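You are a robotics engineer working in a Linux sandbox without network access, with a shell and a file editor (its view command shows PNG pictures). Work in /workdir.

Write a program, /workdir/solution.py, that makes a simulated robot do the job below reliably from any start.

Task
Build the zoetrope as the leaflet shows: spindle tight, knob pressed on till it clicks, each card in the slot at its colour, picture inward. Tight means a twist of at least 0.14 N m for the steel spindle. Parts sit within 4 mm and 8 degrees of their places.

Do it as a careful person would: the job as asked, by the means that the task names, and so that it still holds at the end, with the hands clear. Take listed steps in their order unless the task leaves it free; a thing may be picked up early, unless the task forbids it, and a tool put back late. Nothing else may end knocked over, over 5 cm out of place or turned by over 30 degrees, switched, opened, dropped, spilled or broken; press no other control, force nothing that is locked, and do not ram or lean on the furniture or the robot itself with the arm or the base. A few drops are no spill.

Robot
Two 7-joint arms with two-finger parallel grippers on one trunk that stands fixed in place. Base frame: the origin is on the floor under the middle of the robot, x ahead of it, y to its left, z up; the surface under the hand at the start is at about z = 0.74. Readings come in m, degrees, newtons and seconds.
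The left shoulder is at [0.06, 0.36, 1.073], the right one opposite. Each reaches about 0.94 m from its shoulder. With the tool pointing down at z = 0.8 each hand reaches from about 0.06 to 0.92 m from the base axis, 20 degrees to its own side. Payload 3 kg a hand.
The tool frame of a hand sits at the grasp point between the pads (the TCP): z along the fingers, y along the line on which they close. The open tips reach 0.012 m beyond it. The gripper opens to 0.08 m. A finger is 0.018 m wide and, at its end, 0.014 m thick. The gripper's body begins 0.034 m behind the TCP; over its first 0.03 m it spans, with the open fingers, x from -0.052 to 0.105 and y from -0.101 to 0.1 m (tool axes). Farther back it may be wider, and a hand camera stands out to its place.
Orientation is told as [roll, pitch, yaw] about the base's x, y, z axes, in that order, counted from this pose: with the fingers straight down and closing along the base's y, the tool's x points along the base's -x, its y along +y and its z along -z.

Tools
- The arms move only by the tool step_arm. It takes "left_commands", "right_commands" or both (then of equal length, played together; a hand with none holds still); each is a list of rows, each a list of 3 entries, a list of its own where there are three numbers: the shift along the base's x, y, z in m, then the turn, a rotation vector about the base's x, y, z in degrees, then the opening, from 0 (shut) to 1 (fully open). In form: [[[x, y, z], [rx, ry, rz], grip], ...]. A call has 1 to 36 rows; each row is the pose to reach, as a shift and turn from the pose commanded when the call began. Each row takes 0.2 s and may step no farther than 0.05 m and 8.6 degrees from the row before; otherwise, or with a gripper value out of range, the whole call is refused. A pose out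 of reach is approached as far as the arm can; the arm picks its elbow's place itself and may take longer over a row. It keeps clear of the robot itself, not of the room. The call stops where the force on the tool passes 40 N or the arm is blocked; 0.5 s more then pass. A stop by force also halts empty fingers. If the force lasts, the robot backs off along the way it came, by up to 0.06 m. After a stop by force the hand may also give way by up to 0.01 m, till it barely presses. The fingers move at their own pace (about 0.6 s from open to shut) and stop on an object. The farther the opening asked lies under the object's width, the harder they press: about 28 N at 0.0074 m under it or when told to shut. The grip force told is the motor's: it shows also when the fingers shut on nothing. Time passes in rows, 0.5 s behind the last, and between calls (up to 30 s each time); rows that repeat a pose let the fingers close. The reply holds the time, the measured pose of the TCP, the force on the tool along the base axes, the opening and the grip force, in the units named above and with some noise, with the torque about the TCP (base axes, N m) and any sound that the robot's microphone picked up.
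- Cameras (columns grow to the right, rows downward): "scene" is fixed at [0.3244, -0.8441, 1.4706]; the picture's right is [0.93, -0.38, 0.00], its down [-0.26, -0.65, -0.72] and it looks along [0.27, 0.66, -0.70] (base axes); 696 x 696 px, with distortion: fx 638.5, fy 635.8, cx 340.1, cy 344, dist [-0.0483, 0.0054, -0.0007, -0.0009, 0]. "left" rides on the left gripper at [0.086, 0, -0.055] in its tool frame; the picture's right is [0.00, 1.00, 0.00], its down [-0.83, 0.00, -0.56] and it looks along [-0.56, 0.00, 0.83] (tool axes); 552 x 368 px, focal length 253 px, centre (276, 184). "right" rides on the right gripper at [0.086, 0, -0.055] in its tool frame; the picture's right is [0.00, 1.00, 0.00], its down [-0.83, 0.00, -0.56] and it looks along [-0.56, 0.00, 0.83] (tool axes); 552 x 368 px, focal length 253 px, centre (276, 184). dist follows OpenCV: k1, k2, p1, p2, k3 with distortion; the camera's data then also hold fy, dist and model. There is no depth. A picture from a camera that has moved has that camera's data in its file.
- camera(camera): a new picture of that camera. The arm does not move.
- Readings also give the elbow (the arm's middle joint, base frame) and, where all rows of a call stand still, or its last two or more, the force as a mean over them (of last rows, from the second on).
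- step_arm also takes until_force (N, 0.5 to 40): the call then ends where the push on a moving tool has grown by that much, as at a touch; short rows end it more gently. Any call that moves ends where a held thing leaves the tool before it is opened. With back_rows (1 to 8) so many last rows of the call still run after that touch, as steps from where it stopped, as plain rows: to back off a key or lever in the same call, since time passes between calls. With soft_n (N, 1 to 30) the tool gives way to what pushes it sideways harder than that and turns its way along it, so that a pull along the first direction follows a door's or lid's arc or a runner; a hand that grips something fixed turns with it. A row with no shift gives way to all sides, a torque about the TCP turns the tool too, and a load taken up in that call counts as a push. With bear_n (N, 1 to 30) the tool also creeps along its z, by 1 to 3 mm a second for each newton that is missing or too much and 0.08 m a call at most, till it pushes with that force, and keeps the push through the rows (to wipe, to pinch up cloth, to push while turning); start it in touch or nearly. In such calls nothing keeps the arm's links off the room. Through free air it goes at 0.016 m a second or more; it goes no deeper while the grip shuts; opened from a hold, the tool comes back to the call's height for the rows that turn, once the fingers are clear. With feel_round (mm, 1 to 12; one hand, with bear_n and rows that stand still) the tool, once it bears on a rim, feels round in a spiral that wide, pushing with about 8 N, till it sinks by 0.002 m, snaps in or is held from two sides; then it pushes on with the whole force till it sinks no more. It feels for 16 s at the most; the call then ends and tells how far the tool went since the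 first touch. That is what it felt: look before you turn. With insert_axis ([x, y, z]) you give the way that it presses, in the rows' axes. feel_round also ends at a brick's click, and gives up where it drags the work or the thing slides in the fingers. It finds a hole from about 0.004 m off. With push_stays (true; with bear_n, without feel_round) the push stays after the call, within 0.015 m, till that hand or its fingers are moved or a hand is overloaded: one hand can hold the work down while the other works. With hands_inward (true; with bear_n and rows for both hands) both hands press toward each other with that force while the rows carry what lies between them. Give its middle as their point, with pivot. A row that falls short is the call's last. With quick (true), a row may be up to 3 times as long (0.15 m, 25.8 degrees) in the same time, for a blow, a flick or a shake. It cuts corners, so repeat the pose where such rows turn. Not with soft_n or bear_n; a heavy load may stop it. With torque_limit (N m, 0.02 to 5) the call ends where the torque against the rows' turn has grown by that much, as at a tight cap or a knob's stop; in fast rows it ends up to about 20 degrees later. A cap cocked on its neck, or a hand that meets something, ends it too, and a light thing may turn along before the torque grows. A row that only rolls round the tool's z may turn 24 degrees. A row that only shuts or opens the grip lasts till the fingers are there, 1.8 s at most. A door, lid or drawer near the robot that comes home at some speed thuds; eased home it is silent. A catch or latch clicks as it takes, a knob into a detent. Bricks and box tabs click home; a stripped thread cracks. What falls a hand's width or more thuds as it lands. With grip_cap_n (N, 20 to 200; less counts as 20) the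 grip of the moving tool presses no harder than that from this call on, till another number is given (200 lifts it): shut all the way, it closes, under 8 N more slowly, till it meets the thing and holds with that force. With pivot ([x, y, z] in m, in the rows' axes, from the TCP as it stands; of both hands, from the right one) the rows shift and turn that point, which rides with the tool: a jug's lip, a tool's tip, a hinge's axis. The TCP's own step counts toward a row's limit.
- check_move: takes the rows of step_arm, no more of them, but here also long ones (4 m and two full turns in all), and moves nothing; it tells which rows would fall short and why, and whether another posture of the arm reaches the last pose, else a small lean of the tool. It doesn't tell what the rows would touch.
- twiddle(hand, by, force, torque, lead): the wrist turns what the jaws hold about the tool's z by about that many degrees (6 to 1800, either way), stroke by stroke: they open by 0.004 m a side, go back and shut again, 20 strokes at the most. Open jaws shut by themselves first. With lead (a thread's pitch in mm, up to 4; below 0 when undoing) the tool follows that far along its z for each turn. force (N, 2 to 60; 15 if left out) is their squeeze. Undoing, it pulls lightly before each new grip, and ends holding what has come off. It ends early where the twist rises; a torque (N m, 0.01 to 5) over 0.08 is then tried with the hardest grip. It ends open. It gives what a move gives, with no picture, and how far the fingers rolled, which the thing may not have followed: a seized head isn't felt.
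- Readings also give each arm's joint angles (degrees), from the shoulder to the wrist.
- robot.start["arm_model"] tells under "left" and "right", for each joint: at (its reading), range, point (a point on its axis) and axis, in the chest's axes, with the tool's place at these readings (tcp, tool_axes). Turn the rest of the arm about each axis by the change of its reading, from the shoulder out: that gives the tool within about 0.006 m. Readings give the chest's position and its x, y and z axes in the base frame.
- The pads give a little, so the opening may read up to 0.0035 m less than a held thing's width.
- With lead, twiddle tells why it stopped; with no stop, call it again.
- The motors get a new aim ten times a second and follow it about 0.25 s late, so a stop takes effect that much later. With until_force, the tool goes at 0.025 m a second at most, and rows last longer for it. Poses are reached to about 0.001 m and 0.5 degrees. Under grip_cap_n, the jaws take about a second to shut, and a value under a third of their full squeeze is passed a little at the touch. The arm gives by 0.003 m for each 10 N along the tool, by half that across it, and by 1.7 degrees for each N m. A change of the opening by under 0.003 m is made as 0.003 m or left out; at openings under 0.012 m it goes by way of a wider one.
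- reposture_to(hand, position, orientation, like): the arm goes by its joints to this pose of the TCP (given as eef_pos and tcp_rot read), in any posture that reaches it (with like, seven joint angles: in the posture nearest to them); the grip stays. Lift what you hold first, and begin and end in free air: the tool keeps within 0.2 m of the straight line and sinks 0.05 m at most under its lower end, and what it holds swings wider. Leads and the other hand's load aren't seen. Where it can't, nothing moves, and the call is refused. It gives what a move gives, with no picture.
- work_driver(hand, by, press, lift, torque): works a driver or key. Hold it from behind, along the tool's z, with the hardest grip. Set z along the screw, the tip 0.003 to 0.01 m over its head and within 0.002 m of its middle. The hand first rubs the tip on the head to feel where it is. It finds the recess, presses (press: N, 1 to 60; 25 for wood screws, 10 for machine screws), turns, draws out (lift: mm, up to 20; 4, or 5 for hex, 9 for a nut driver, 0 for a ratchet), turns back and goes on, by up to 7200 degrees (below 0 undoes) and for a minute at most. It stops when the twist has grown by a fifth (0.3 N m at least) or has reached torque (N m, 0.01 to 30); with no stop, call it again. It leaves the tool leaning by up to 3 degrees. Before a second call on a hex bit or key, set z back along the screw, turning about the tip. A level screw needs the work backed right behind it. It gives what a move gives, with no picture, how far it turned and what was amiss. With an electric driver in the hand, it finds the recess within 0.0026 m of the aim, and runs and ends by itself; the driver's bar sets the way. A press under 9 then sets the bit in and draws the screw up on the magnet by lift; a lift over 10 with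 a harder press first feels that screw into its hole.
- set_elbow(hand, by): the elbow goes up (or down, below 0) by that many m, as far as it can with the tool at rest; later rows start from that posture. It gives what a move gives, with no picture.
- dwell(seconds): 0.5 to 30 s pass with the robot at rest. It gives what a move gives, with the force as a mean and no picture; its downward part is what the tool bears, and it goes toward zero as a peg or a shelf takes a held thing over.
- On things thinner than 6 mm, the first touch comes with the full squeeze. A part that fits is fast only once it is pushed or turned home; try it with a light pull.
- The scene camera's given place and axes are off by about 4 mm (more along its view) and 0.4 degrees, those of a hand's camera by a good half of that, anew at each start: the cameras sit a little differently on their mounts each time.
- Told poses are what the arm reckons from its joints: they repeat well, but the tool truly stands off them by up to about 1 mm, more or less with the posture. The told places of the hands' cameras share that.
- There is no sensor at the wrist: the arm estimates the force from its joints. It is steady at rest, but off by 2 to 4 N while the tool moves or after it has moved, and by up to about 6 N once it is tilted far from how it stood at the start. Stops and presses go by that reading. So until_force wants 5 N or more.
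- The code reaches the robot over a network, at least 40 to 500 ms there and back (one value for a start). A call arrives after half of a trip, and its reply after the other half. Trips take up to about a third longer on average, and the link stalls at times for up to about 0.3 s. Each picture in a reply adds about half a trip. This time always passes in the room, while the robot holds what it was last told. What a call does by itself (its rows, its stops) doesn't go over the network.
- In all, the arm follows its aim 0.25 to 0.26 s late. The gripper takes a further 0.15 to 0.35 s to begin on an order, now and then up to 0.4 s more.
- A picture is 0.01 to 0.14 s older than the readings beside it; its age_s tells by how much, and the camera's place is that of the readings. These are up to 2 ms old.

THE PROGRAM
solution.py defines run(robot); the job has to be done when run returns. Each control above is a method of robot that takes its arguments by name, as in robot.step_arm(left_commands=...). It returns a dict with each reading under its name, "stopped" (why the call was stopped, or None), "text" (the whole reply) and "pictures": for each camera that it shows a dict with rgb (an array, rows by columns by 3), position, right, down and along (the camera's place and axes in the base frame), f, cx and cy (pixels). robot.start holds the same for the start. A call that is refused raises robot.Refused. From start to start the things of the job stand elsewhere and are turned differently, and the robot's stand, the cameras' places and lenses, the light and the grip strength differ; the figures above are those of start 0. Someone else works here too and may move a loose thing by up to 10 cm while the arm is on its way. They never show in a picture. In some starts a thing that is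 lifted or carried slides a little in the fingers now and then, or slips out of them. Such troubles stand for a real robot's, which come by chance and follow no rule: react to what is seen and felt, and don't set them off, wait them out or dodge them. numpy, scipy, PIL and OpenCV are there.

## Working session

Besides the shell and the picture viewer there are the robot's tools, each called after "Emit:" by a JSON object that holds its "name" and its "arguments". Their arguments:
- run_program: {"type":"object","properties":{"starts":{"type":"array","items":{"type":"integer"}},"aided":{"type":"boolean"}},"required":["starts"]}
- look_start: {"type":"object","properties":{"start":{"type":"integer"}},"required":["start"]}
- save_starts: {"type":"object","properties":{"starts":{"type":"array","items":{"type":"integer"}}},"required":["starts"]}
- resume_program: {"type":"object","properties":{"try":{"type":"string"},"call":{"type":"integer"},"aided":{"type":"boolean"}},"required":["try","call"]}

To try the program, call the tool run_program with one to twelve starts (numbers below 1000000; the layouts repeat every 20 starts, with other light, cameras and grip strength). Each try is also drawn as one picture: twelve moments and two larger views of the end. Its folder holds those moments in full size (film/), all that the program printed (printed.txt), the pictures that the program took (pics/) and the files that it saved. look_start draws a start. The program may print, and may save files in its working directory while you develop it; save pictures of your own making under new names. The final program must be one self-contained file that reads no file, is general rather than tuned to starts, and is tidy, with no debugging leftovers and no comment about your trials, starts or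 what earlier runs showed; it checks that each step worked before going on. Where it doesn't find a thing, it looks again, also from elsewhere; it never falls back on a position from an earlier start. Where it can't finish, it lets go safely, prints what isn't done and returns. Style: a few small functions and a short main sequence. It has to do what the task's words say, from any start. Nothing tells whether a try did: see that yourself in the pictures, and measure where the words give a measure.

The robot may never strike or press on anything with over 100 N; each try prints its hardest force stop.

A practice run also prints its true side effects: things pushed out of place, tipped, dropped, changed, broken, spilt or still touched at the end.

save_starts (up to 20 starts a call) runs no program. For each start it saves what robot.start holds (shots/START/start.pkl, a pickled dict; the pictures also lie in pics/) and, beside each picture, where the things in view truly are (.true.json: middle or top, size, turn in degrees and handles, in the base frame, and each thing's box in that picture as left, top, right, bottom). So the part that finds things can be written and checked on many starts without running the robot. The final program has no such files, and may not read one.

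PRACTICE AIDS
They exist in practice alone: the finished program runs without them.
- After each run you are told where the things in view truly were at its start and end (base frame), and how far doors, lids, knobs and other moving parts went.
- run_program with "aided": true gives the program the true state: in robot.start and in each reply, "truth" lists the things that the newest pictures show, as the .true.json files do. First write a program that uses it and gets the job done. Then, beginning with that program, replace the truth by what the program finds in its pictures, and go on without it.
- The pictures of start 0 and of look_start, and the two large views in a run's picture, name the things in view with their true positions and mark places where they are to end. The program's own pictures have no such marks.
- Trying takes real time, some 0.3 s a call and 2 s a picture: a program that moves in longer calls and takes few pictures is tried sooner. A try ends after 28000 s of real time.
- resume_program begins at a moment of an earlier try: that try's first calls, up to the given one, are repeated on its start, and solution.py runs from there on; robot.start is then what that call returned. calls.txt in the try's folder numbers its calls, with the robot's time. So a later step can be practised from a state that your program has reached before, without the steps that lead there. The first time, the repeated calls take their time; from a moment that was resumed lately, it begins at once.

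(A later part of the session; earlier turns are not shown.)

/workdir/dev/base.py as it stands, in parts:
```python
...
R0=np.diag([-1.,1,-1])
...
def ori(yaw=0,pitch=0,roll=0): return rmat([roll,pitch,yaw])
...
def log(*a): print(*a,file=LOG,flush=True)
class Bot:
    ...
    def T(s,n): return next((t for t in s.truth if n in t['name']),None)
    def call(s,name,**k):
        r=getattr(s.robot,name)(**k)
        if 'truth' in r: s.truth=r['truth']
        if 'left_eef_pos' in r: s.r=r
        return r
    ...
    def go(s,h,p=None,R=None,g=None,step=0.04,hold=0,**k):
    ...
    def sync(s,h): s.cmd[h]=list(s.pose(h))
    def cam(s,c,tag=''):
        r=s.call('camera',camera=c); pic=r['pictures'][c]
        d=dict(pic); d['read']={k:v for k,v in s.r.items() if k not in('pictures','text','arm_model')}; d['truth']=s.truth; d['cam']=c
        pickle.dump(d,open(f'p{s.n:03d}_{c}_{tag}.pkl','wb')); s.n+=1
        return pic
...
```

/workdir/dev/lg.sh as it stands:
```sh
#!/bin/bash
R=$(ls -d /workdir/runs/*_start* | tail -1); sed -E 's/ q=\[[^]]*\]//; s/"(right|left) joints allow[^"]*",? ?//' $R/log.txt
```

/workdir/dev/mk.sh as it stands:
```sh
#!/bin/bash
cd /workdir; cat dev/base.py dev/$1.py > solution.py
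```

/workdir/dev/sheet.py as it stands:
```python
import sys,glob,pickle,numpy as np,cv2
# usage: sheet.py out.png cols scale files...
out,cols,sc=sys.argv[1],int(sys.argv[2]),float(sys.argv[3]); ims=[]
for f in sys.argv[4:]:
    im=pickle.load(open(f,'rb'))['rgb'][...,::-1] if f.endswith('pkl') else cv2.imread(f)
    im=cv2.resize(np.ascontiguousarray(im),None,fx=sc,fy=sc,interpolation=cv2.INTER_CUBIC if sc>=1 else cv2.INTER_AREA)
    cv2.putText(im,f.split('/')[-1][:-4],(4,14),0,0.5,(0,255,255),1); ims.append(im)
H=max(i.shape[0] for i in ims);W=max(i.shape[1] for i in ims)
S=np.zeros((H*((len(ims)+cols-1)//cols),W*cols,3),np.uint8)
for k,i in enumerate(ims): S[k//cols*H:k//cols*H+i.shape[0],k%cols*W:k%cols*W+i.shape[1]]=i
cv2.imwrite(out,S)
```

```bash
cd /workdir; dev/lg.sh | grep -v '^go' | cut -c1-260
```

```text
free [0.5841, 0.0074, 0.8188] [-0.3, 0.2, 90.4] Fz -1.9 [0.6, -2.2, -1.9] Tz -0.02 0.03 w 0.0196 [([0.584, 0.006, 0.757], 94.0), ([0.584, 0.006, 0.803], -160.0)] 
free [0.5842, 0.0074, 0.8189] [-0.2, 0.1, 80.2] Fz -1.5 [1.9, -0.4, -1.5] Tz -0.07 -0.04 w 0.0196 [([0.584, 0.006, 0.757], 94.0), ([0.584, 0.006, 0.803], -160.0)] 
free [0.5843, 0.0071, 0.8186] [-0.1, 0.1, 70.1] Fz -2.3 [-0.8, 0.6, -2.3] Tz -0.11 -0.11 w 0.0196 [([0.584, 0.006, 0.757], 94.0), ([0.584, 0.006, 0.803], -160.0)] 
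free [0.5845, 0.007, 0.8186] [-0.1, 0.1, 60.1] Fz -1.7 [-0.1, 0.5, -1.5] Tz -0.2 -0.2 w 0.0196 [([0.584, 0.006, 0.757], 94.0), ([0.584, 0.006, 0.803], -160.0)] 
closed [0.5845, 0.007, 0.8194] [-0.2, 0.0, 89.7] Fz -1.3 [3.2, 0.8, -1.2] Tz -0.17 -0.16 w 0.0076 [([0.584, 0.006, 0.757], 94.0), ([0.584, 0.006, 0.803], -160.0)] 
press [0.5846, 0.0071, 0.8193] [-0.2, 0.0, 89.7] Fz 11.2 [-1.7, -2.8, 11.1] Tz -0.15 -0.17 w 0.0076 [([0.584, 0.006, 0.757], 94.0), ([0.584, 0.007, 0.803], -160.0)] 
turn [0.5847, 0.0072, 0.8192] [-0.3, 0.0, 72.0] Fz 11.0 [-3.2, -1.7, 11.1] Tz -0.2 -0.22 w 0.0076 [([0.584, 0.007, 0.757], 94.0), ([0.585, 0.007, 0.803], -178.0)] 
turn [0.5848, 0.0072, 0.8191] [-0.1, -0.2, 54.1] Fz 10.5 [-2.1, -0.4, 10.7] Tz -0.02 -0.01 w 0.0076 [([0.585, 0.007, 0.757], 94.0), ([0.585, 0.007, 0.803], 165.0)] 
turn [0.5848, 0.0073, 0.819] [0.0, -0.3, 36.1] Fz 12.5 [-2.4, -1.7, 12.5] Tz 0.11 0.12 w 0.0076 [([0.585, 0.007, 0.757], 94.0), ([0.585, 0.007, 0.803], 147.0)] 
turn [0.5849, 0.0072, 0.8191] [0.1, -0.4, 18.1] Fz 10.2 [-4.7, -1.4, 10.6] Tz -0.02 -0.05 w 0.0076 [([0.585, 0.007, 0.757], 94.0), ([0.585, 0.007, 0.803], 130.0)] 
turn [0.585, 0.0072, 0.819] [0.1, -0.4, 0.2] Fz 12.0 [-4.6, -3.0, 11.8] Tz 0.07 0.05 w 0.0076 [([0.585, 0.007, 0.757], 94.0), ([0.585, 0.007, 0.803], 112.0)] 
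turn [0.585, 0.0072, 0.8189] [0.1, -0.4, -18.1] Fz 14.3 [-2.7, -4.0, 14.3] Tz 0.06 0.05 w 0.0076 [([0.585, 0.007, 0.757], 94.0), ([0.585, 0.007, 0.803], 94.0)] 
turn [0.585, 0.0072, 0.8187] [0.2, -0.3, -36.0] Fz 9.0 [-1.4, 0.4, 8.7] Tz -0.04 -0.04 w 0.0076 [([0.585, 0.007, 0.757], 94.0), ([0.585, 0.007, 0.803], 77.0)] 
turn [0.5851, 0.0072, 0.8187] [0.1, -0.2, -54.0] Fz 12.6 [-4.2, -2.7, 12.3] Tz 0.03 0.01 w 0.0076 [([0.585, 0.007, 0.757], 94.0), ([0.585, 0.007, 0.803], 59.0)] 
turn [0.5851, 0.0072, 0.8186] [0.2, -0.2, -72.1] Fz 11.9 [-2.5, -1.5, 12.5] Tz 0.2 0.2 w 0.0076 [([0.585, 0.007, 0.757], 94.0), ([0.585, 0.007, 0.803], 41.0)] 
turn [0.5851, 0.0073, 0.8185] [0.3, -0.1, -90.0] Fz 12.0 [-1.4, -3.8, 11.7] Tz 0.07 0.04 w 0.0076 [([0.585, 0.007, 0.757], 94.0), ([0.585, 0.007, 0.803], 24.0)] 
open [0.585, 0.0074, 0.8183] [0.2, -0.1, -90.0] Fz -1.9 [0.0, -1.5, -1.7] Tz 0.05 0.04 w 0.0196 [([0.585, 0.007, 0.757], 94.0), ([0.585, 0.007, 0.803], 24.0)] 
closed [0.5848, 0.0067, 0.8123] [-0.3, 0.0, 89.8] Fz -2.8 [2.2, -2.0, -2.7] Tz 0.18 0.16 w 0.0076 [([0.584, 0.007, 0.757], 95.0), ([0.584, 0.007, 0.803], 24.0)] 
press [0.5849, 0.0068, 0.8122] [-0.3, 0.0, 89.8] Fz 11.9 [-3.8, -5.6, 11.8] Tz 0.17 0.17 w 0.0076 [([0.584, 0.007, 0.757], 95.0), ([0.584, 0.007, 0.803], 24.0)] 
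turn [0.5849, 0.0069, 0.8121] [-0.3, -0.1, 71.8] Fz 11.6 [-3.4, -3.2, 11.5] Tz -0.08 -0.07 w 0.0076 [([0.584, 0.007, 0.757], 95.0), ([0.584, 0.007, 0.803], 6.0)] 
turn [0.5849, 0.0071, 0.812] [-0.2, -0.2, 54.2] Fz 11.1 [-1.3, -4.5, 11.0] Tz 0.02 0.0 w 0.0076 [([0.584, 0.007, 0.757], 95.0), ([0.584, 0.007, 0.802], -11.0)] 
turn [0.585, 0.0072, 0.8119] [-0.1, -0.3, 36.0] Fz 10.4 [-1.8, -4.5, 10.3] Tz 0.0 0.01 w 0.0076 [([0.585, 0.007, 0.757], 95.0), ([0.585, 0.007, 0.802], -29.0)] 
turn [0.5851, 0.0073, 0.8118] [0.0, -0.1, 18.2] Fz 12.9 [-3.7, -2.9, 12.1] Tz 0.0 -0.02 w 0.0076 [([0.585, 0.007, 0.757], 95.0), ([0.585, 0.007, 0.802], -46.0)] 
turn [0.5852, 0.0075, 0.8113] [0.1, -0.2, 0.0] Fz 9.2 [-0.3, -1.7, 9.3] Tz 0.11 0.1 w 0.0076 [([0.585, 0.007, 0.757], 95.0), ([0.585, 0.007, 0.802], -56.0)] 
turn [0.5858, 0.0072, 0.8109] [0.2, -0.2, -17.9] Fz 10.5 [-0.7, -3.0, 11.0] Tz 0.07 0.04 w 0.0076 [([0.585, 0.007, 0.757], 95.0), ([0.585, 0.007, 0.802], -56.0)] 
turn [0.5857, 0.007, 0.8102] [0.0, 0.0, -36.1] Fz 12.8 [0.3, -3.4, 12.9] Tz 0.2 0.15 w 0.0076 [([0.585, 0.007, 0.757], 95.0), ([0.585, 0.007, 0.802], -56.0)] 
turn [0.5853, 0.0069, 0.8095] [0.1, 0.2, -53.8] Fz 11.3 [-0.7, -3.0, 11.1] Tz 0.13 0.07 w 0.0076 [([0.585, 0.007, 0.757], 95.0), ([0.585, 0.007, 0.802], -56.0)] 
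turn [0.5849, 0.0072, 0.809] [0.2, 0.0, -72.0] Fz 11.4 [-1.7, -3.5, 11.5] Tz 0.17 0.14 w 0.0076 [([0.585, 0.007, 0.757], 95.0), ([0.585, 0.007, 0.802], -56.0)] 
turn [0.585, 0.0077, 0.8085] [-0.1, 0.2, -90.0] Fz 11.6 [0.4, -2.8, 11.5] Tz 0.04 -0.01 w 0.0076 [([0.585, 0.007, 0.757], 95.0), ([0.585, 0.007, 0.802], -56.0)] 
open [0.5849, 0.0081, 0.8083] [0.0, 0.2, -90.1] Fz -0.3 [1.6, -0.3, -0.2] Tz -0.01 -0.02 w 0.0196 [([0.585, 0.007, 0.757], 95.0), ([0.585, 0.007, 0.802], -56.0)] 
```

```bash
cd /workdir; dev/lg.sh | grep '^go' | sed -n '5,9p' | cut -c1-200; tail -8 runs/008_start19/calls.txt; cat > dev/e5.py <<'EOF'
def run(robot):
    b=Bot(robot); h='right'
    def tr():
        r=b.call('camera',camera='right'); return [ (t['centre'],t['yaw']) for t in b.truth if t['name'] in('zoetrope foot','steel spindle')]
    def turn(a,n,g,**k):
        return b.call('step_arm',right_commands=[[[0,0,0],[0,0,a*(i+1)/n],g] for i in range(n)],**k)
    def show(tag,t=True):
        r=b.r; d=b.call('dwell',seconds=0.6)
        log(tag,r['right_eef_pos'],r['right_tcp_rot'],'F',d['right_contact_force'],'Tz',r['right_ft_torque'][2],d['right_ft_torque'][2],'w',r['right_width'],tr() if t else '',(r['stopped'] or '')[:90])
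    def goto(p,R,g):
        for i in range(2): b.sync(h); b.go(h,p,R,g=g,hold=1)
    b.g[h]=0.25
    goto([0.585,0.0075,0.819],ori(0),0.25)
    for lim in(0.1,0.15,0.2):
        for i in range(3): turn(-10,3,0.25,torque_limit=lim); show(f'free {lim}',False)
    for lim in(0.1,0.14,0.18,0.22,0.26,0.3):
        goto([0.585,0.0075,0.819],ori(0),0.25); b.go(h,g=0); turn(0,5,0,bear_n=12); show('press',False)
        turn(-12,4,0,torque_limit=lim,bear_n=12); show(f'lim {lim}')
        turn(0,1,0.25); show('open',False)
    goto([0.585,0.0075,0.88],ori(0),0.6)
    R=ori(0,-52); c=np.array([0.585,0.0075,0.7815])
    goto(c-0.04*R[:,2]+[0,0,0.05],R,0.6);goto(c-0.04*R[:,2],R,0.6)
    for lim in(0.2,0.3,0.4,0.5,0.7):
        goto(c,R,0.5); b.cam(h,'collar'); b.go(h,g=0); show('closed',False)
        b.call('step_arm',right_commands=[[[0,0,-0.0015*(i+1)],[0,0,0],0] for i in range(3)]); show('press',False)
        turn(-15,6,0,torque_limit=lim); show(f'lim {lim}')
        turn(0,1,0.5); show('open',False)
    b.cam('scene')
EOF
dev/mk.sh e5
```

```text
go [0.5844 0.0067 0.819 ] {} err [-0.1  0.2  0.2] [-0.1 -0.2 -0.1] t=163.5 right p=[0.5843, 0.0069, 0.8192] rot=[-0.2, 0.1, 89.9] F=[2.6, 0.8, -1.5] T=[-0.07, 0.22, -0.17] w=0.0196 g=0.0 stopped=None 
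go [0.5844 0.0067 0.819 ] {} err [0.1 0.3 0.4] [-0.  -0.2 -0.3] t=164.9 right p=[0.5845, 0.007, 0.8194] rot=[-0.2, 0.0, 89.7] F=[3.1, 0.9, -1.3] T=[-0.1, 0.17, -0.17] w=0.0076 g=29.8 stopped=None []
go [0.5851 0.0073 0.8184] {} err [-0.1  0.1 -0.1] [-0.1  0.1 -0. ] t=205.8 right p=[0.585, 0.0074, 0.8183] rot=[0.2, -0.1, -90.0] F=[0.0, -1.5, -1.9] T=[0.15, 0.06, 0.05] w=0.0196 g=0.1 stopped=None [
go [0.5851 0.0074 0.8185] {} err [-0.5 -0.2 -6.6] [-0.  -0.1 -0.1] t=210.8 right p=[0.5846, 0.0072, 0.8119] rot=[0.0, -0.1, -0.1] F=[-0.7, 0.6, -1.5] T=[-0.01, 0.0, 0.01] w=0.0196 g=0.1 stopped=None [
go [0.5854 0.0077 0.819 ] {} err [-0.9 -1.  -6.8] [-0.  -0.3  0. ] t=214.0 right p=[0.5845, 0.0067, 0.8122] rot=[-0.3, 0.0, 90.0] F=[1.0, -1.3, -2.8] T=[0.15, 0.02, 0.14] w=0.0196 g=0.1 stopped=None [
108 250.7 s dwell
109 250.9 s camera
110 252.6 s step_arm
111 254.0 s dwell
112 254.3 s camera
113 256.0 s step_arm
114 257.4 s dwell
115 257.7 s camera
```

Emit:
{"name": "resume_program", "arguments": {"try": "008_start19", "call": 114, "aided": true}}

```text
start 19: the program ran to its end; ended at 457 s after 147 calls; force stops 5, the hardest at 45 N; side effects: none; picture: runs/009_start19/film.png
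truly, at the start (base frame, m): zoetrope foot middle [0.586, 0.007, 0.757], turned 94.0 degrees; brass bearing ring middle [0.528, -0.361, 0.763], turned 22.0 degrees; red zoetrope card middle [0.546, 0.401, 0.788], turned -91.0 degrees; orange zoetrope card middle [0.61, 0.256, 0.788], turned -91.0 degrees; yellow zoetrope card middle [0.743, 0.326, 0.788], turned -91.0 degrees; green zoetrope card middle [0.612, 0.4, 0.788], turned -91.0 degrees; teal zoetrope card middle [0.676, 0.255, 0.788], turned -91.0 degrees; blue zoetrope card middle [0.545, 0.329, 0.788], turned -91.0 degrees; purple zoetrope card middle [0.678, 0.399, 0.788], turned -91.0 degrees; pink zoetrope card middle [0.742, 0.254, 0.788], turned -91.0 degrees; brown zoetrope card middle [0.611, 0.328, 0.788], turned -91.0 degrees; grey zoetrope card middle [0.744, 0.398, 0.788], turned -91.0 degrees; white zoetrope card middle [0.544, 0.257, 0.788], turned -91.0 degrees; black zoetrope card middle [0.677, 0.327, 0.788], turned -91.0 degrees; slotted zoetrope dish middle [0.668, -0.173, 0.773], turned -2.0 degrees; steel spindle middle [0.505, -0.22, 0.786], turned -76.0 degrees
truly, at the end (base frame, m): zoetrope foot middle [0.616, 0.008, 0.757], turned 78.0 degrees; brass bearing ring middle [0.528, -0.361, 0.763], turned 22.0 degrees; red zoetrope card middle [0.546, 0.401, 0.788], turned -91.0 degrees; orange zoetrope card middle [0.61, 0.256, 0.788], turned -91.0 degrees; yellow zoetrope card middle [0.743, 0.326, 0.788], turned -91.0 degrees; green zoetrope card middle [0.612, 0.4, 0.788], turned -91.0 degrees; teal zoetrope card middle [0.676, 0.255, 0.788], turned -91.0 degrees; blue zoetrope card middle [0.545, 0.329, 0.788], turned -91.0 degrees; purple zoetrope card middle [0.678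, 0.399, 0.788], turned -91.0 degrees; pink zoetrope card middle [0.742, 0.254, 0.788], turned -91.0 degrees; brown zoetrope card middle [0.611, 0.328, 0.788], turned -91.0 degrees; grey zoetrope card middle [0.744, 0.398, 0.788], turned -91.0 degrees; white zoetrope card middle [0.544, 0.257, 0.788], turned -91.0 degrees; black zoetrope card middle [0.677, 0.327, 0.788], turned -91.0 degrees; slotted zoetrope dish middle [0.668, -0.173, 0.773], turned -2.0 degrees; steel spindle middle [0.616, 0.008, 0.802], turned -68.0 degrees
```

```bash
cd /workdir; dev/lg.sh | grep -v '^go' | cut -c1-260; dev/lg.sh | grep '^go' | tail -22 | head -12| cut -c1-330; python3 dev/sheet.py v/a.png 4 0.8 runs/009_start19/p*.pkl
```

```text
free 0.1 [0.5851, 0.0078, 0.8191] [0.1, 0.3, -9.7] F [-0.5, 0.3, -2.2] Tz -0.06 -0.05 w 0.0196  
free 0.1 [0.5853, 0.0076, 0.8192] [0.1, 0.3, -19.9] F [0.5, 0.5, -1.3] Tz -0.09 -0.1 w 0.0196  
free 0.1 [0.5854, 0.0079, 0.8188] [0.2, 0.3, -29.9] F [0.5, -1.1, -2.3] Tz 0.02 0.04 w 0.0196  
free 0.15 [0.5853, 0.0081, 0.819] [0.2, 0.4, -39.8] F [1.1, -0.6, -1.9] Tz 0.05 0.04 w 0.0196  
free 0.15 [0.5847, 0.0077, 0.819] [0.2, 0.4, -49.8] F [0.1, 1.6, -2.2] Tz -0.08 -0.08 w 0.0196  
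free 0.15 [0.5849, 0.0079, 0.8181] [0.2, 0.4, -59.6] F [0.4, 0.2, -1.8] Tz -0.14 -0.15 w 0.0196  
free 0.2 [0.585, 0.008, 0.8185] [0.2, 0.5, -69.6] F [1.1, 0.7, -1.6] Tz 0.01 0.0 w 0.0196  
free 0.2 [0.5852, 0.0078, 0.819] [0.2, 0.5, -79.7] F [0.8, 0.2, -2.3] Tz 0.0 -0.02 w 0.0196  
free 0.2 [0.5853, 0.0075, 0.8189] [0.1, 0.5, -89.8] F [-0.4, 0.5, -2.1] Tz 0.08 0.08 w 0.0196  
press [0.5857, 0.008, 0.819] [0.1, 0.1, -0.2] F [-2.7, -0.5, 10.5] Tz -0.02 -0.01 w 0.0076  
lim 0.1 [0.5863, 0.0077, 0.8183] [0.0, 0.0, -12.1] F [-3.2, -1.3, 12.5] Tz 0.02 -0.05 w 0.0076 [([0.585, 0.007, 0.757], 95.0), ([0.585, 0.007, 0.802], -56.0)] 
open [0.5863, 0.0076, 0.8183] [0.0, 0.0, -12.2] F [-0.1, 1.1, -0.6] Tz -0.1 -0.07 w 0.0196  
press [0.5851, 0.0079, 0.8185] [0.2, -0.3, 0.0] F [-2.7, -1.6, 11.0] Tz -0.06 -0.05 w 0.0076  
lim 0.14 [0.5853, 0.0078, 0.8183] [0.1, -0.3, -6.0] F [0.0, 1.1, -2.5] Tz -0.04 -0.01 w 0.0076 [([0.585, 0.007, 0.757], 94.0), ([0.585, 0.007, 0.802], -56.0)] stopped in row 3 (right hand): the torque grew by the amount asked; the commanded pose is 
open [0.5853, 0.0078, 0.8183] [0.1, -0.3, -5.7] F [0.5, 1.2, -2.5] Tz 0.01 0.04 w 0.0196  
press [0.5848, 0.0075, 0.8196] [0.4, -0.3, 0.0] F [-7.2, -0.6, 11.0] Tz 0.05 0.03 w 0.0076  
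lim 0.18 [0.586, 0.0075, 0.8194] [0.1, -0.3, -12.0] F [-6.3, -1.4, 11.5] Tz 0.16 0.12 w 0.0076 [([0.585, 0.007, 0.757], 94.0), ([0.585, 0.007, 0.802], -56.0)] 
open [0.5861, 0.0074, 0.8193] [0.1, -0.3, -12.0] F [-0.7, 1.2, -0.3] Tz 0.1 0.09 w 0.0196  
press [0.5846, 0.0075, 0.8188] [0.0, -0.1, -0.2] F [-5.8, -4.0, 12.5] Tz 0.0 -0.01 w 0.0076  
lim 0.22 [0.585, 0.0075, 0.8187] [0.1, -0.3, -4.8] F [0.2, -0.3, -2.4] Tz 0.01 0.03 w 0.0076 [([0.585, 0.007, 0.757], 94.0), ([0.585, 0.007, 0.802], -54.0)] stopped in row 3 (right hand): the torque grew by the amount asked; the commanded pose is 
open [0.585, 0.0076, 0.8187] [0.1, -0.3, -4.8] F [0.6, 0.1, -2.6] Tz 0.08 0.09 w 0.0196  
press [0.585, 0.0076, 0.8187] [0.3, -0.2, -0.3] F [-3.3, -3.1, 11.9] Tz -0.07 -0.05 w 0.0076  
lim 0.26 [0.5857, 0.0076, 0.8185] [0.3, -0.3, -11.9] F [-2.1, -2.1, 12.3] Tz 0.09 0.08 w 0.0076 [([0.585, 0.007, 0.757], 94.0), ([0.585, 0.007, 0.802], -54.0)] 
open [0.5857, 0.0076, 0.8184] [0.2, -0.3, -11.9] F [2.4, 1.6, 0.4] Tz 0.04 0.03 w 0.0196  
press [0.5846, 0.0075, 0.8189] [0.0, 0.0, 0.1] F [-5.7, -1.3, 11.5] Tz -0.11 -0.11 w 0.0076  
lim 0.3 [0.5852, 0.0076, 0.8189] [0.2, -0.2, -12.1] F [-3.0, -1.3, 11.4] Tz -0.03 -0.06 w 0.0076 [([0.585, 0.007, 0.757], 94.0), ([0.585, 0.007, 0.802], -55.0)] 
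open [0.5852, 0.0076, 0.8188] [0.1, -0.2, -12.1] F [-0.1, 0.6, -1.7] Tz -0.11 -0.1 w 0.0196  
closed [0.5867, 0.0081, 0.7831] [0.4, -50.8, -0.6] F [3.3, 1.4, -6.9] Tz 0.22 -0.1 w 0.04  stopped in row 1 (right hand): the force on the tool passed its limit at 40 N (the reading
press [0.5871, 0.0104, 0.783] [0.5, -50.3, -0.7] F [7.9, 0.9, -0.6] Tz 0.02 -0.12 w 0.04  stopped in row 3 (right hand): the force on the tool passed its limit at 40 N (the reading
lim 0.2 [0.5873, 0.009, 0.7832] [0.3, -50.8, -15.2] F [0.5, 0.0, 0.5] Tz 0.14 0.11 w 0.0396 [([0.588, 0.008, 0.757], 87.0), ([0.588, 0.008, 0.802], -62.0)] stopped in row 6 (right hand): the torque grew by the amount asked; the commanded pose is 
open [0.5872, 0.009, 0.7832] [0.3, -50.8, -14.9] F [0.9, -0.4, 0.2] Tz 0.14 0.16 w 0.04  
closed [0.5863, 0.0084, 0.7847] [0.7, -51.0, -0.6] F [4.6, 1.6, -1.3] Tz 0.09 0.09 w 0.0396  stopped in row 1 (right hand): the force on the tool passed its limit at 45 N (the reading
press [0.5871, 0.0091, 0.7826] [0.8, -50.3, -0.7] F [1.7, 0.7, -0.5] Tz -0.2 -0.1 w 0.0396  stopped in row 3 (right hand): the force on the tool passed its limit at 40 N (the reading
lim 0.3 [0.5867, 0.0091, 0.783] [0.6, -50.6, -5.7] F [0.7, 0.1, 1.2] Tz -0.19 -0.25 w 0.0396 [([0.595, 0.008, 0.757], 75.0), ([0.595, 0.008, 0.802], -74.0)] stopped in row 3 (right hand): the torque grew by the amount asked; the commanded pose is 
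open [0.5866, 0.0093, 0.7828] [0.6, -50.5, -5.6] F [0.5, 0.9, 0.8] Tz -0.06 -0.03 w 0.0404  
closed [0.582, 0.0085, 0.7834] [0.2, -50.7, 0.3] F [1.1, 0.7, 1.4] Tz -0.03 0.05 w 0.0  stopped in row 1 (right hand): the held thing left the tool; the commanded pose is now the
press [0.5826, 0.0088, 0.7824] [0.2, -50.4, 0.5] F [2.3, -0.9, 9.8] Tz 0.21 0.21 w 0.0  
lim 0.4 [0.5806, 0.008, 0.7816] [0.0, -49.8, -13.4] F [3.0, -0.6, 0.2] Tz 0.0 0.05 w 0.0 [([0.612, 0.009, 0.757], 77.0), ([0.612, 0.009, 0.802], -70.0)] stopped in row 6 (right hand): the torque grew by the amount asked; the commanded pose is 
open [0.5811, 0.0075, 0.7819] [0.1, -50.1, -13.5] F [3.2, -0.8, 0.3] Tz 0.03 0.06 w 0.04  
closed [0.5843, 0.009, 0.7845] [0.2, -51.6, 0.0] F [0.4, 3.3, 8.9] Tz -0.08 -0.07 w 0.0  
press [0.5849, 0.0089, 0.7832] [0.2, -50.7, 0.1] F [1.3, 1.3, 17.1] Tz 0.07 0.06 w 0.0  
lim 0.5 [0.5839, 0.0069, 0.7812] [0.2, -49.4, -2.4] F [0.2, 0.5, 1.0] Tz -0.04 -0.07 w 0.0 [([0.615, 0.008, 0.757], 77.0), ([0.615, 0.008, 0.802], -69.0)] stopped in row 3 (right hand): the torque grew by the amount asked; the commanded pose is 
open [0.5853, 0.006, 0.7822] [0.0, -50.2, -2.5] F [0.2, 0.6, 0.8] Tz -0.06 -0.06 w 0.04  
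closed [0.584, 0.0088, 0.7839] [0.8, -51.3, -0.7] F [-1.4, 2.9, 11.7] Tz -0.24 -0.21 w 0.0  
press [0.5844, 0.0094, 0.7828] [0.3, -50.5, -0.1] F [0.4, 2.5, 18.6] Tz -0.19 -0.12 w 0.0  
lim 0.7 [0.5833, 0.0068, 0.7818] [-0.5, -49.2, -2.2] F [-0.3, -0.1, 1.0] Tz 0.02 -0.01 w 0.0 [([0.616, 0.008, 0.757], 78.0), ([0.616, 0.008, 0.802], -68.0)] stopped in row 3 (right hand): the torque grew by the amount asked; the commanded pose is 
open [0.585, 0.0056, 0.7821] [-0.5, -50.0, -2.7] F [-0.2, -0.2, 0.9] Tz -0.02 0.0 w 0.04  
go [0.585  0.0075 0.819 ] {} err [-0.5 -0.1  0. ] [-0.   0.1  0.2] t=360.8 right p=[0.5845, 0.0074, 0.819] rot=[0.0, 0.1, 0.2] F=[0.2, 3.2, -2.8] T=[-0.17, 0.09, -0.1] w=0.0076 g=30.3 stopped=None []
go [0.585  0.0075 0.88  ] {} err [-0.8 -0.4 -6.8] [ 0.1  0.2 -0. ] t=372.3 right p=[0.5842, 0.0071, 0.8732] rot=[0.1, 0.2, 0.0] F=[0.9, 2.7, -0.9] T=[-0.06, 0.1, -0.06] w=0.0476 g=0.1 stopped=None []
go [0.585  0.0075 0.88  ] {} err [ 0.8  0.1 -0.8] [ 0.1  0.3 -0.1] t=373.4 right p=[0.5858, 0.0076, 0.8792] rot=[0.1, 0.3, -0.1] F=[1.2, 2.0, -0.7] T=[-0.23, 0.11, -0.05] w=0.0476 g=0.0 stopped=None []
go [0.5535 0.0075 0.8561] {} err [-0.6796  0.5     0.5735] [-0.12 -0.1   0.14] t=376.0 right p=[0.5528, 0.008, 0.8567] rot=[-0.2, -52.1, 0.3] F=[1.5, 1.4, 0.1] T=[-0.08, 0.03, 0.05] w=0.0476 g=0.1 stopped=None []
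go [0.5535 0.0075 0.8561] {} err [ 0.0204 -0.5    -0.8265] [-0.18 -0.1   0.06] t=377.1 right p=[0.5535, 0.007, 0.8553] rot=[-0.3, -52.1, 0.3] F=[1.5, 1.6, -0.6] T=[-0.05, 0.04, 0.0] w=0.0476 g=0.0 stopped=None []
go [0.5535 0.0075 0.8061] {} err [0.2204 0.5    0.0735] [-0.18 -0.2  -0.44] t=378.5 right p=[0.5537, 0.008, 0.8062] rot=[-0.3, -52.2, -0.2] F=[1.5, 0.8, 1.3] T=[-0.12, 0.26, 0.04] w=0.0476 g=0.1 stopped=None []
go [0.5535 0.0075 0.8061] {} err [0.4204 0.2    0.2735] [0.31 0.1  0.09] t=379.7 right p=[0.5539, 0.0077, 0.8064] rot=[0.5, -51.9, -0.3] F=[1.3, 1.3, 0.7] T=[-0.18, 0.2, -0.03] w=0.0476 g=0.0 stopped=None []
go [0.585  0.0075 0.7815] {} err [-3.9  0.2  4.1] [ 0.06  0.1  -0.12] t=381.0 right p=[0.5811, 0.0077, 0.7856] rot=[0.1, -51.9, -0.2] F=[-0.4, 0.4, -0.2] T=[-0.18, 0.06, 0.19] w=0.04 g=1.1 stopped=stopped in row 2 (right hand): the force on the tool passed its limit at 40 N (the readings are from after the stop); the commanded p
go [0.585  0.0075 0.7815] {} err [-0.4  0.3  2.2] [ 0.25  0.9  -0.29] t=382.1 right p=[0.5846, 0.0078, 0.7837] rot=[0.4, -51.1, -0.6] F=[-1.9, -0.8, 5.6] T=[-0.39, 0.59, 0.11] w=0.04 g=1.2 stopped=None ['stops so far: 1, the hardest at 40 N']
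go [0.585  0.0075 0.7815] {} err [1.7 0.6 1.6] [ 0.26  1.2  -0.29] t=383.9 right p=[0.5867, 0.0081, 0.7831] rot=[0.4, -50.8, -0.6] F=[3.1, -0.2, -3.0] T=[-0.06, 0.26, 0.22] w=0.04 g=29.7 stopped=stopped in row 1 (right hand): the force on the tool passed its limit at 40 N (the readings are from after the stop); the commanded pos
go [0.585  0.0075 0.7815] {} err [-0.2  1.6  2.8] [ 0.44  0.7  -0.05] t=396.9 right p=[0.5848, 0.0091, 0.7843] rot=[0.7, -51.3, -0.6] F=[-1.1, 4.2, 6.9] T=[-0.03, 0.38, -0.35] w=0.0404 g=2.5 stopped=None ['stops so far: 3, the hardest at 40 N']
go [0.585  0.0075 0.7815] {} err [-0.3  1.6  2.8] [ 0.31  0.6  -0.01] t=398.1 right p=[0.5847, 0.0091, 0.7843] rot=[0.5, -51.4, -0.4] F=[1.3, 6.2, 12.2] T=[-0.03, 1.09, -0.46] w=0.0404 g=2.9 stopped=None ['stops so far: 3, the hardest at 40 N']
```

View /workdir/v/a.png

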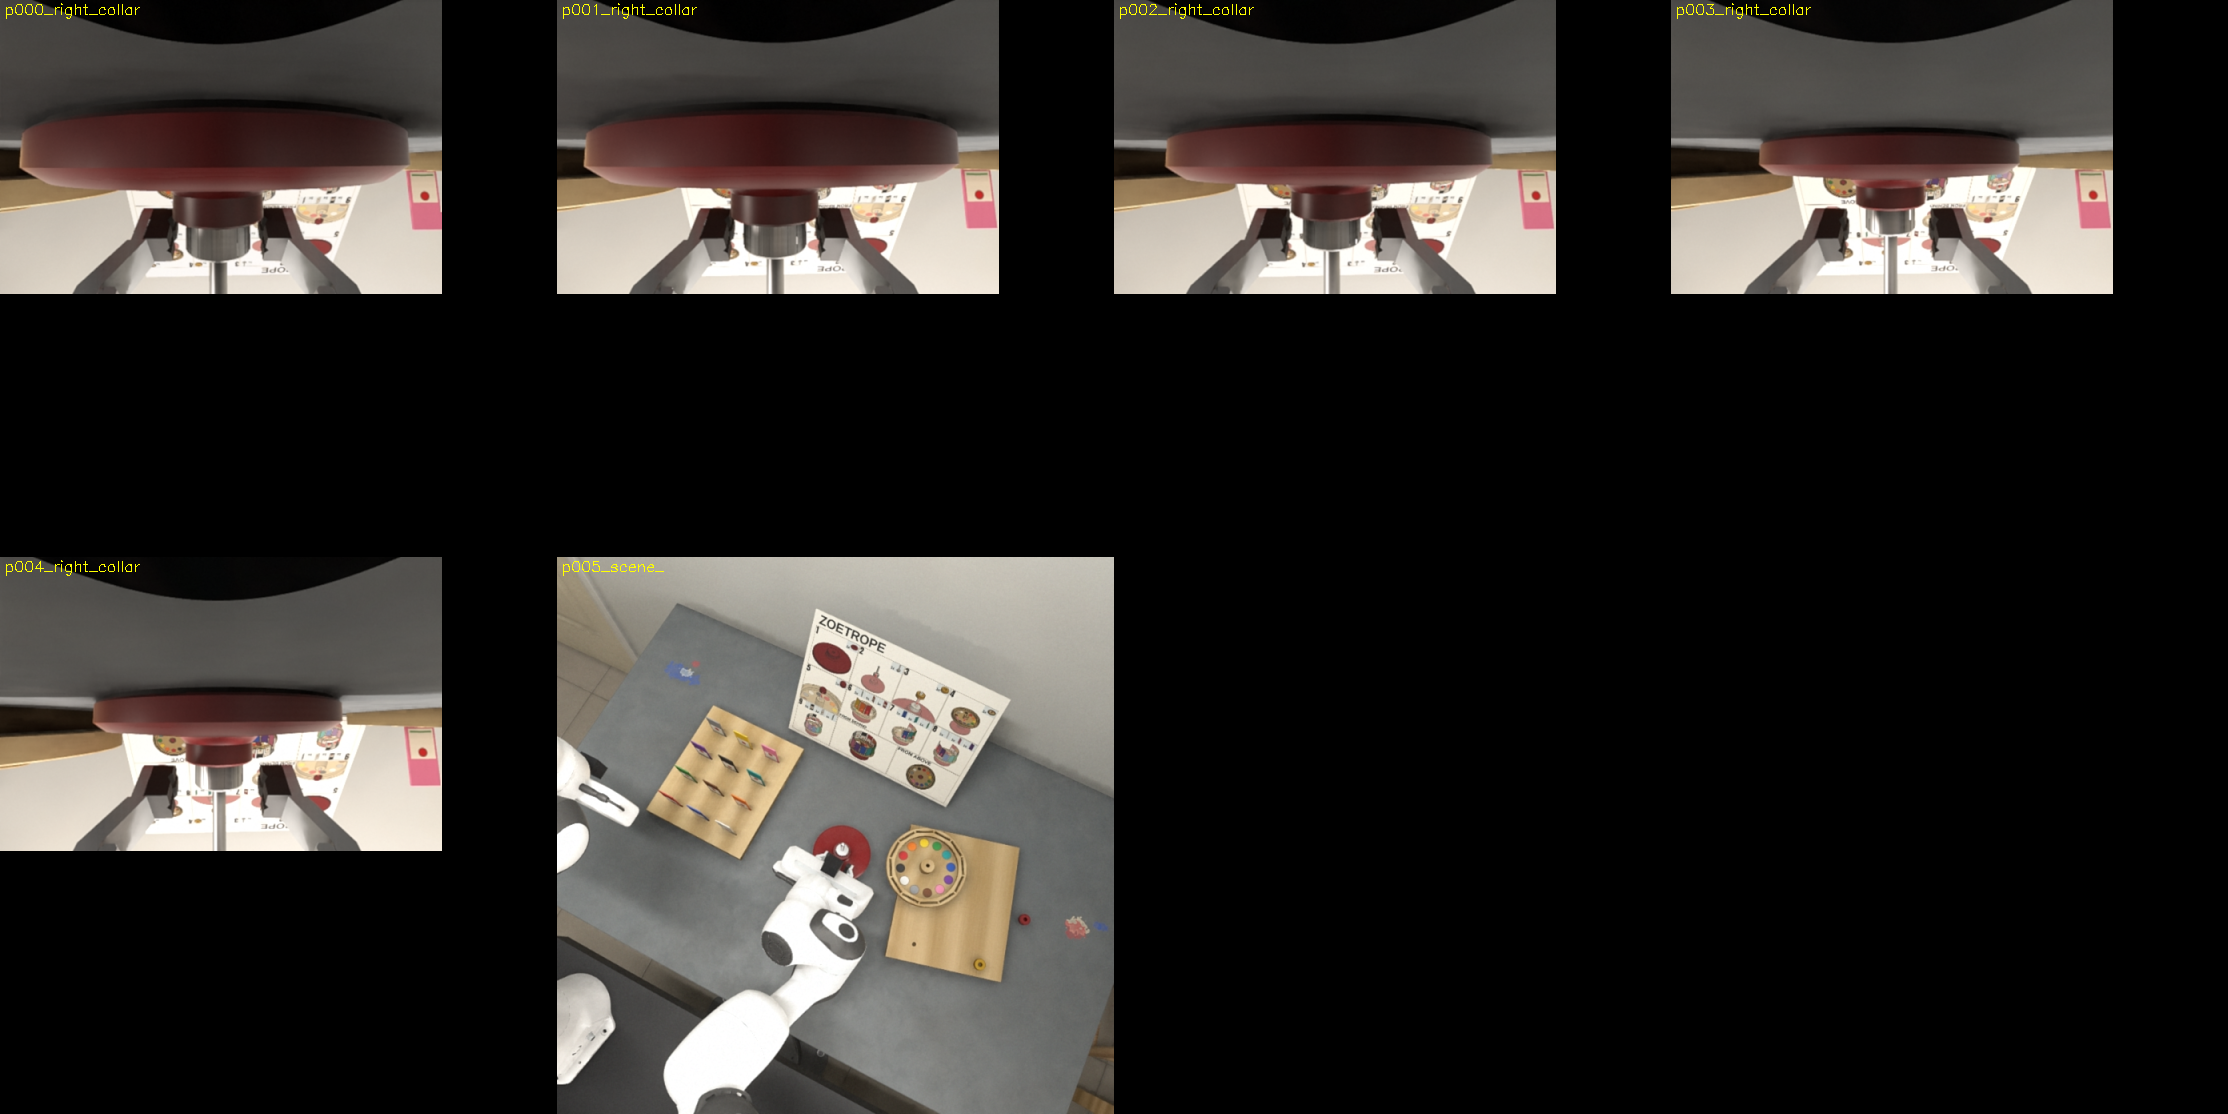

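```bash
cd /workdir
grep '^go' runs/009_start19/log.txt | tail -16 | head -3 | grep -o 'rot=[^]]*\]\| q=.*' | cut -c1-170; cat > dev/e6.py <<'EOF'
def run(robot):
    b=Bot(robot); h='right'
    def tr():
        r=b.call('camera',camera='right'); T=[ (t['centre'],t['yaw']) for t in b.truth if t['name'] in('zoetrope foot','steel spindle')]; return T,((T[1][1]-T[0][1])%360 if len(T)>1 else None)
    def turn(a,n,g,dz=0,**k):
        return b.call('step_arm',right_commands=[[[0,0,dz*(i+1)/n],[0,0,a*(i+1)/n],g] for i in range(n)],**k)
    def show(tag,t=True):
        r=b.r; d=b.call('dwell',seconds=0.6)
        log(tag,r['right_eef_pos'],r['right_tcp_rot'],'F',d['right_contact_force'],'T',r['right_ft_torque'][2],d['right_ft_torque'],'w',r['right_width'],tr() if t else '',(r['stopped'] or '')[:90])
    def goto(p,R,g):
        for i in range(2): b.sync(h); b.go(h,p,R,g=g,hold=1)
    b.g[h]=0.25
    goto([0.585,0.0075,0.88],ori(-90),0.6)
    goto([0.55,0.0,0.9],ori(0),0.6); goto([0.55,0.0,0.9],ori(90),0.6); goto([0.55,0.0,0.9],ori(180),0.6)
    R=ori(180,55); c=np.array([0.585,0.0075,0.785])
    goto(c-0.05*R[:,2]+[0,0,0.05],R,0.6);goto(c-0.04*R[:,2],R,0.6)
    goto(c,R,0.6); b.cam(h,'collar'); b.cam('scene'); show('open'); b.go(h,g=0); show('closed')
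    for i in range(3): turn(0,2,0,-0.0012); show('press',False)
    for i in range(14): turn(-2,2,0); show('turn')
    turn(0,1,0.6); show('open'); b.cam(h,'collar')
EOF
dev/mk.sh e6
```

```text
rot=[0.5, -51.9, -0.3]
 q=[101.9, 68.9, -63.9, 128.0, -24.8, -17.6, 100.8] stopped=None ["right joints allow a turn about the tool's z of: [130.0, -360.0]"]
rot=[0.1, -51.9, -0.2]
 q=[96.5, 72.0, -61.7, 122.3, -23.7, -17.6, 100.3] stopped=stopped in row 2 (right hand): the force on the tool passed its limit at 40 N (the readings are from after the 
rot=[0.4, -51.1, -0.6]
 q=[95.0, 71.0, -60.9, 121.5, -24.4, -17.2, 99.8] stopped=None ["right joints allow a turn about the tool's z of: [130.0, -360.0]", 'stops so far: 1, the hardest at 40 N'
```

Emit:
{"name": "resume_program", "arguments": {"try": "008_start19", "call": 114, "aided": true}}

```text
start 19: the program ran to its end; ended at 342 s after 73 calls; force stops 0; side effects: none; picture: runs/010_start19/film.png
truly, at the start (base frame, m): zoetrope foot middle [0.586, 0.007, 0.757], turned 94.0 degrees; brass bearing ring middle [0.528, -0.361, 0.763], turned 22.0 degrees; red zoetrope card middle [0.546, 0.401, 0.788], turned -91.0 degrees; orange zoetrope card middle [0.61, 0.256, 0.788], turned -91.0 degrees; yellow zoetrope card middle [0.743, 0.326, 0.788], turned -91.0 degrees; green zoetrope card middle [0.612, 0.4, 0.788], turned -91.0 degrees; teal zoetrope card middle [0.676, 0.255, 0.788], turned -91.0 degrees; blue zoetrope card middle [0.545, 0.329, 0.788], turned -91.0 degrees; purple zoetrope card middle [0.678, 0.399, 0.788], turned -91.0 degrees; pink zoetrope card middle [0.742, 0.254, 0.788], turned -91.0 degrees; brown zoetrope card middle [0.611, 0.328, 0.788], turned -91.0 degrees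; grey zoetrope card middle [0.744, 0.398, 0.788], turned -91.0 degrees; white zoetrope card middle [0.544, 0.257, 0.788], turned -91.0 degrees; black zoetrope card middle [0.677, 0.327, 0.788], turned -91.0 degrees; slotted zoetrope dish middle [0.668, -0.173, 0.773], turned -2.0 degrees; steel spindle middle [0.505, -0.22, 0.786], turned -76.0 degrees
truly, at the end (base frame, m): zoetrope foot middle [0.582, 0.009, 0.757], turned 94.0 degrees; brass bearing ring middle [0.528, -0.361, 0.763], turned 22.0 degrees; red zoetrope card middle [0.546, 0.401, 0.788], turned -91.0 degrees; orange zoetrope card middle [0.61, 0.256, 0.788], turned -91.0 degrees; yellow zoetrope card middle [0.743, 0.326, 0.788], turned -91.0 degrees; green zoetrope card middle [0.612, 0.4, 0.788], turned -91.0 degrees; teal zoetrope card middle [0.676, 0.255, 0.788], turned -91.0 degrees; blue zoetrope card middle [0.545, 0.329, 0.788], turned -91.0 degrees; purple zoetrope card middle [0.678, 0.399, 0.788], turned -91.0 degrees; pink zoetrope card middle [0.742, 0.254, 0.788], turned -91.0 degrees; brown zoetrope card middle [0.611, 0.328, 0.788], turned -91.0 degrees; grey zoetrope card middle [0.744, 0.398, 0.788], turned -91.0 degrees; white zoetrope card middle [0.544, 0.257, 0.788], turned -91.0 degrees; black zoetrope card middle [0.677, 0.327, 0.788], turned -91.0 degrees; slotted zoetrope dish middle [0.668, -0.173, 0.773], turned -2.0 degrees; steel spindle middle [0.582, 0.009, 0.802], turned -60.0 degrees
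```

```bash
cd /workdir; dev/lg.sh | grep -v '^go' | cut -c1-260; grep '^go' runs/010*/log.txt | tail -6 | grep -o 'rot=[^]]*\]\| q=.*' | cut -c1-170;  python3 dev/sheet.py v/a.png 3 0.8 runs/010_start19/p*.pkl
```

```text
open [0.5848, 0.0076, 0.7855] [0.0, 55.0, -180.0] F [0.1, -0.3, 1.8] T 0.04 [-0.21, 0.07, 0.04] w 0.0476 ([([0.585, 0.007, 0.757], 95.0), ([0.585, 0.007, 0.802], -56.0)], 209.0) 
closed [0.5848, 0.0075, 0.7855] [0.1, 55.0, -180.0] F [-0.4, -0.3, 2.5] T 0.21 [-0.42, 0.07, -0.22] w 0.0392 ([([0.585, 0.007, 0.757], 94.0), ([0.585, 0.007, 0.802], -57.0)], 209.0) 
press [0.5849, 0.0075, 0.7855] [0.1, 55.0, -180.0] F [0.4, -1.0, 5.3] T -0.14 [-0.08, 0.06, 0.23] w 0.0392  
press [0.5852, 0.0075, 0.7853] [0.0, 55.0, 179.9] F [0.0, -0.7, 7.7] T -0.2 [-0.38, 0.08, -0.14] w 0.0392  
press [0.5853, 0.0075, 0.7852] [0.0, 55.1, 179.9] F [-1.4, -2.3, 10.7] T -0.05 [-0.29, 0.07, 0.03] w 0.0392  
turn [0.5855, 0.0075, 0.785] [-0.1, 55.3, 178.5] F [-0.6, -1.7, 10.5] T 0.2 [-0.6, -0.03, -0.16] w 0.0392 ([([0.585, 0.007, 0.757], 94.0), ([0.585, 0.007, 0.802], -57.0)], 209.0) 
turn [0.5859, 0.0075, 0.785] [0.0, 55.2, 176.5] F [2.7, -0.2, 7.6] T 0.22 [-0.08, 0.0, 0.15] w 0.0392 ([([0.585, 0.007, 0.757], 94.0), ([0.585, 0.007, 0.802], -57.0)], 209.0) 
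turn [0.5853, 0.0076, 0.785] [0.0, 55.4, 174.5] F [1.3, -1.7, 7.1] T 0.35 [-0.21, 0.02, 0.35] w 0.0392 ([([0.585, 0.007, 0.757], 94.0), ([0.585, 0.007, 0.802], -57.0)], 209.0) 
turn [0.5855, 0.0077, 0.785] [0.3, 55.3, 172.9] F [-0.4, -2.2, 7.8] T 0.21 [-0.16, -0.02, 0.2] w 0.0392 ([([0.585, 0.007, 0.757], 94.0), ([0.585, 0.007, 0.802], -57.0)], 209.0) 
turn [0.5855, 0.0077, 0.7849] [0.1, 55.4, 170.8] F [0.2, -1.2, 8.1] T 0.29 [-0.5, 0.08, 0.08] w 0.0392 ([([0.585, 0.007, 0.757], 94.0), ([0.585, 0.007, 0.802], -57.0)], 209.0) 
turn [0.586, 0.0077, 0.7849] [0.3, 55.5, 169.2] F [1.8, -1.7, 7.8] T 0.38 [-0.08, 0.06, 0.45] w 0.0392 ([([0.585, 0.007, 0.757], 94.0), ([0.585, 0.007, 0.802], -57.0)], 209.0) 
turn [0.5868, 0.0075, 0.785] [-0.4, 55.5, 165.8] F [5.0, -0.7, 6.9] T 0.09 [-0.15, 0.07, -0.2] w 0.0384 ([([0.584, 0.007, 0.757], 94.0), ([0.584, 0.007, 0.802], -57.0)], 209.0) 
turn [0.5873, 0.007, 0.7852] [-0.7, 55.2, 163.6] F [4.5, -2.6, 7.3] T 0.23 [0.04, -0.13, 0.23] w 0.038 ([([0.584, 0.007, 0.757], 94.0), ([0.584, 0.007, 0.802], -57.0)], 209.0) 
turn [0.5877, 0.0067, 0.7852] [-0.4, 55.5, 162.0] F [5.5, -3.3, 8.6] T 0.33 [0.02, -0.17, 0.31] w 0.0376 ([([0.584, 0.008, 0.757], 94.0), ([0.584, 0.008, 0.802], -57.0)], 209.0) 
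turn [0.5882, 0.0065, 0.7852] [0.1, 55.5, 160.3] F [5.6, -3.1, 9.5] T 0.29 [-0.01, -0.07, 0.32] w 0.0376 ([([0.584, 0.008, 0.757], 94.0), ([0.584, 0.008, 0.802], -57.0)], 209.0) 
turn [0.5887, 0.0065, 0.7853] [0.0, 55.5, 158.3] F [6.7, -1.1, 9.2] T 0.33 [-0.5, 0.07, 0.08] w 0.0372 ([([0.584, 0.008, 0.757], 94.0), ([0.584, 0.008, 0.802], -57.0)], 209.0) 
turn [0.5893, 0.0057, 0.786] [-0.6, 55.8, 155.4] F [7.9, -5.7, 14.1] T 0.03 [-0.01, -0.29, 0.16] w 0.036 ([([0.582, 0.009, 0.757], 94.0), ([0.582, 0.009, 0.802], -57.0)], 209.0) 
turn [0.5893, 0.006, 0.7885] [-0.3, 55.9, 154.1] F [6.4, -5.9, 15.3] T 0.34 [-0.16, -0.21, 0.26] w 0.0272 ([([0.582, 0.009, 0.757], 94.0), ([0.582, 0.009, 0.802], -59.0)], 207.0) 
turn [0.5891, 0.0058, 0.7885] [-0.3, 55.8, 152.4] F [6.8, -6.7, 15.0] T 0.37 [-0.08, -0.25, 0.36] w 0.0272 ([([0.582, 0.009, 0.757], 94.0), ([0.582, 0.009, 0.802], -60.0)], 206.0) 
open [0.5889, 0.0057, 0.7883] [-0.3, 55.9, 152.2] F [2.0, -0.7, -1.2] T 0.01 [-0.01, -0.07, -0.01] w 0.048 ([([0.582, 0.009, 0.757], 94.0), ([0.582, 0.009, 0.802], -60.0)], 206.0) 
rot=[0.0, 55.0, -180.0]
 q=[53.6, 25.0, -12.7, 123.9, -111.2, 31.9, -33.6] stopped=None ["right joints allow a turn about the tool's z of: [150.0, -180.0]"]
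rot=[0.0, 55.0, -180.0]
 q=[52.3, 33.6, -11.4, 119.3, -116.2, 33.1, -26.4] stopped=None ["right joints allow a turn about the tool's z of: [150.0, -270.0]"]
rot=[0.0, 55.0, -180.0]
 q=[52.3, 33.7, -11.4, 119.2, -116.1, 33.0, -26.5] stopped=None ["right joints allow a turn about the tool's z of: [150.0, -270.0]"]
rot=[0.1, 54.9, -179.9]
 q=[49.7, 39.6, -11.4, 112.6, -117.8, 31.2, -26.0] stopped=None ["right joints allow a turn about the tool's z of: [150.0, -270.0]"]
rot=[0.0, 55.0, -180.0]
 q=[49.7, 39.6, -11.4, 112.6, -117.8, 31.2, -26.0] stopped=None ["right joints allow a turn about the tool's z of: [150.0, -270.0]"]
rot=[0.1, 55.0, -180.0]
 q=[49.8, 39.6, -11.4, 112.6, -117.6, 31.3, -26.2] stopped=None ["right joints allow a turn about the tool's z of: [150.0, -270.0]"]
```

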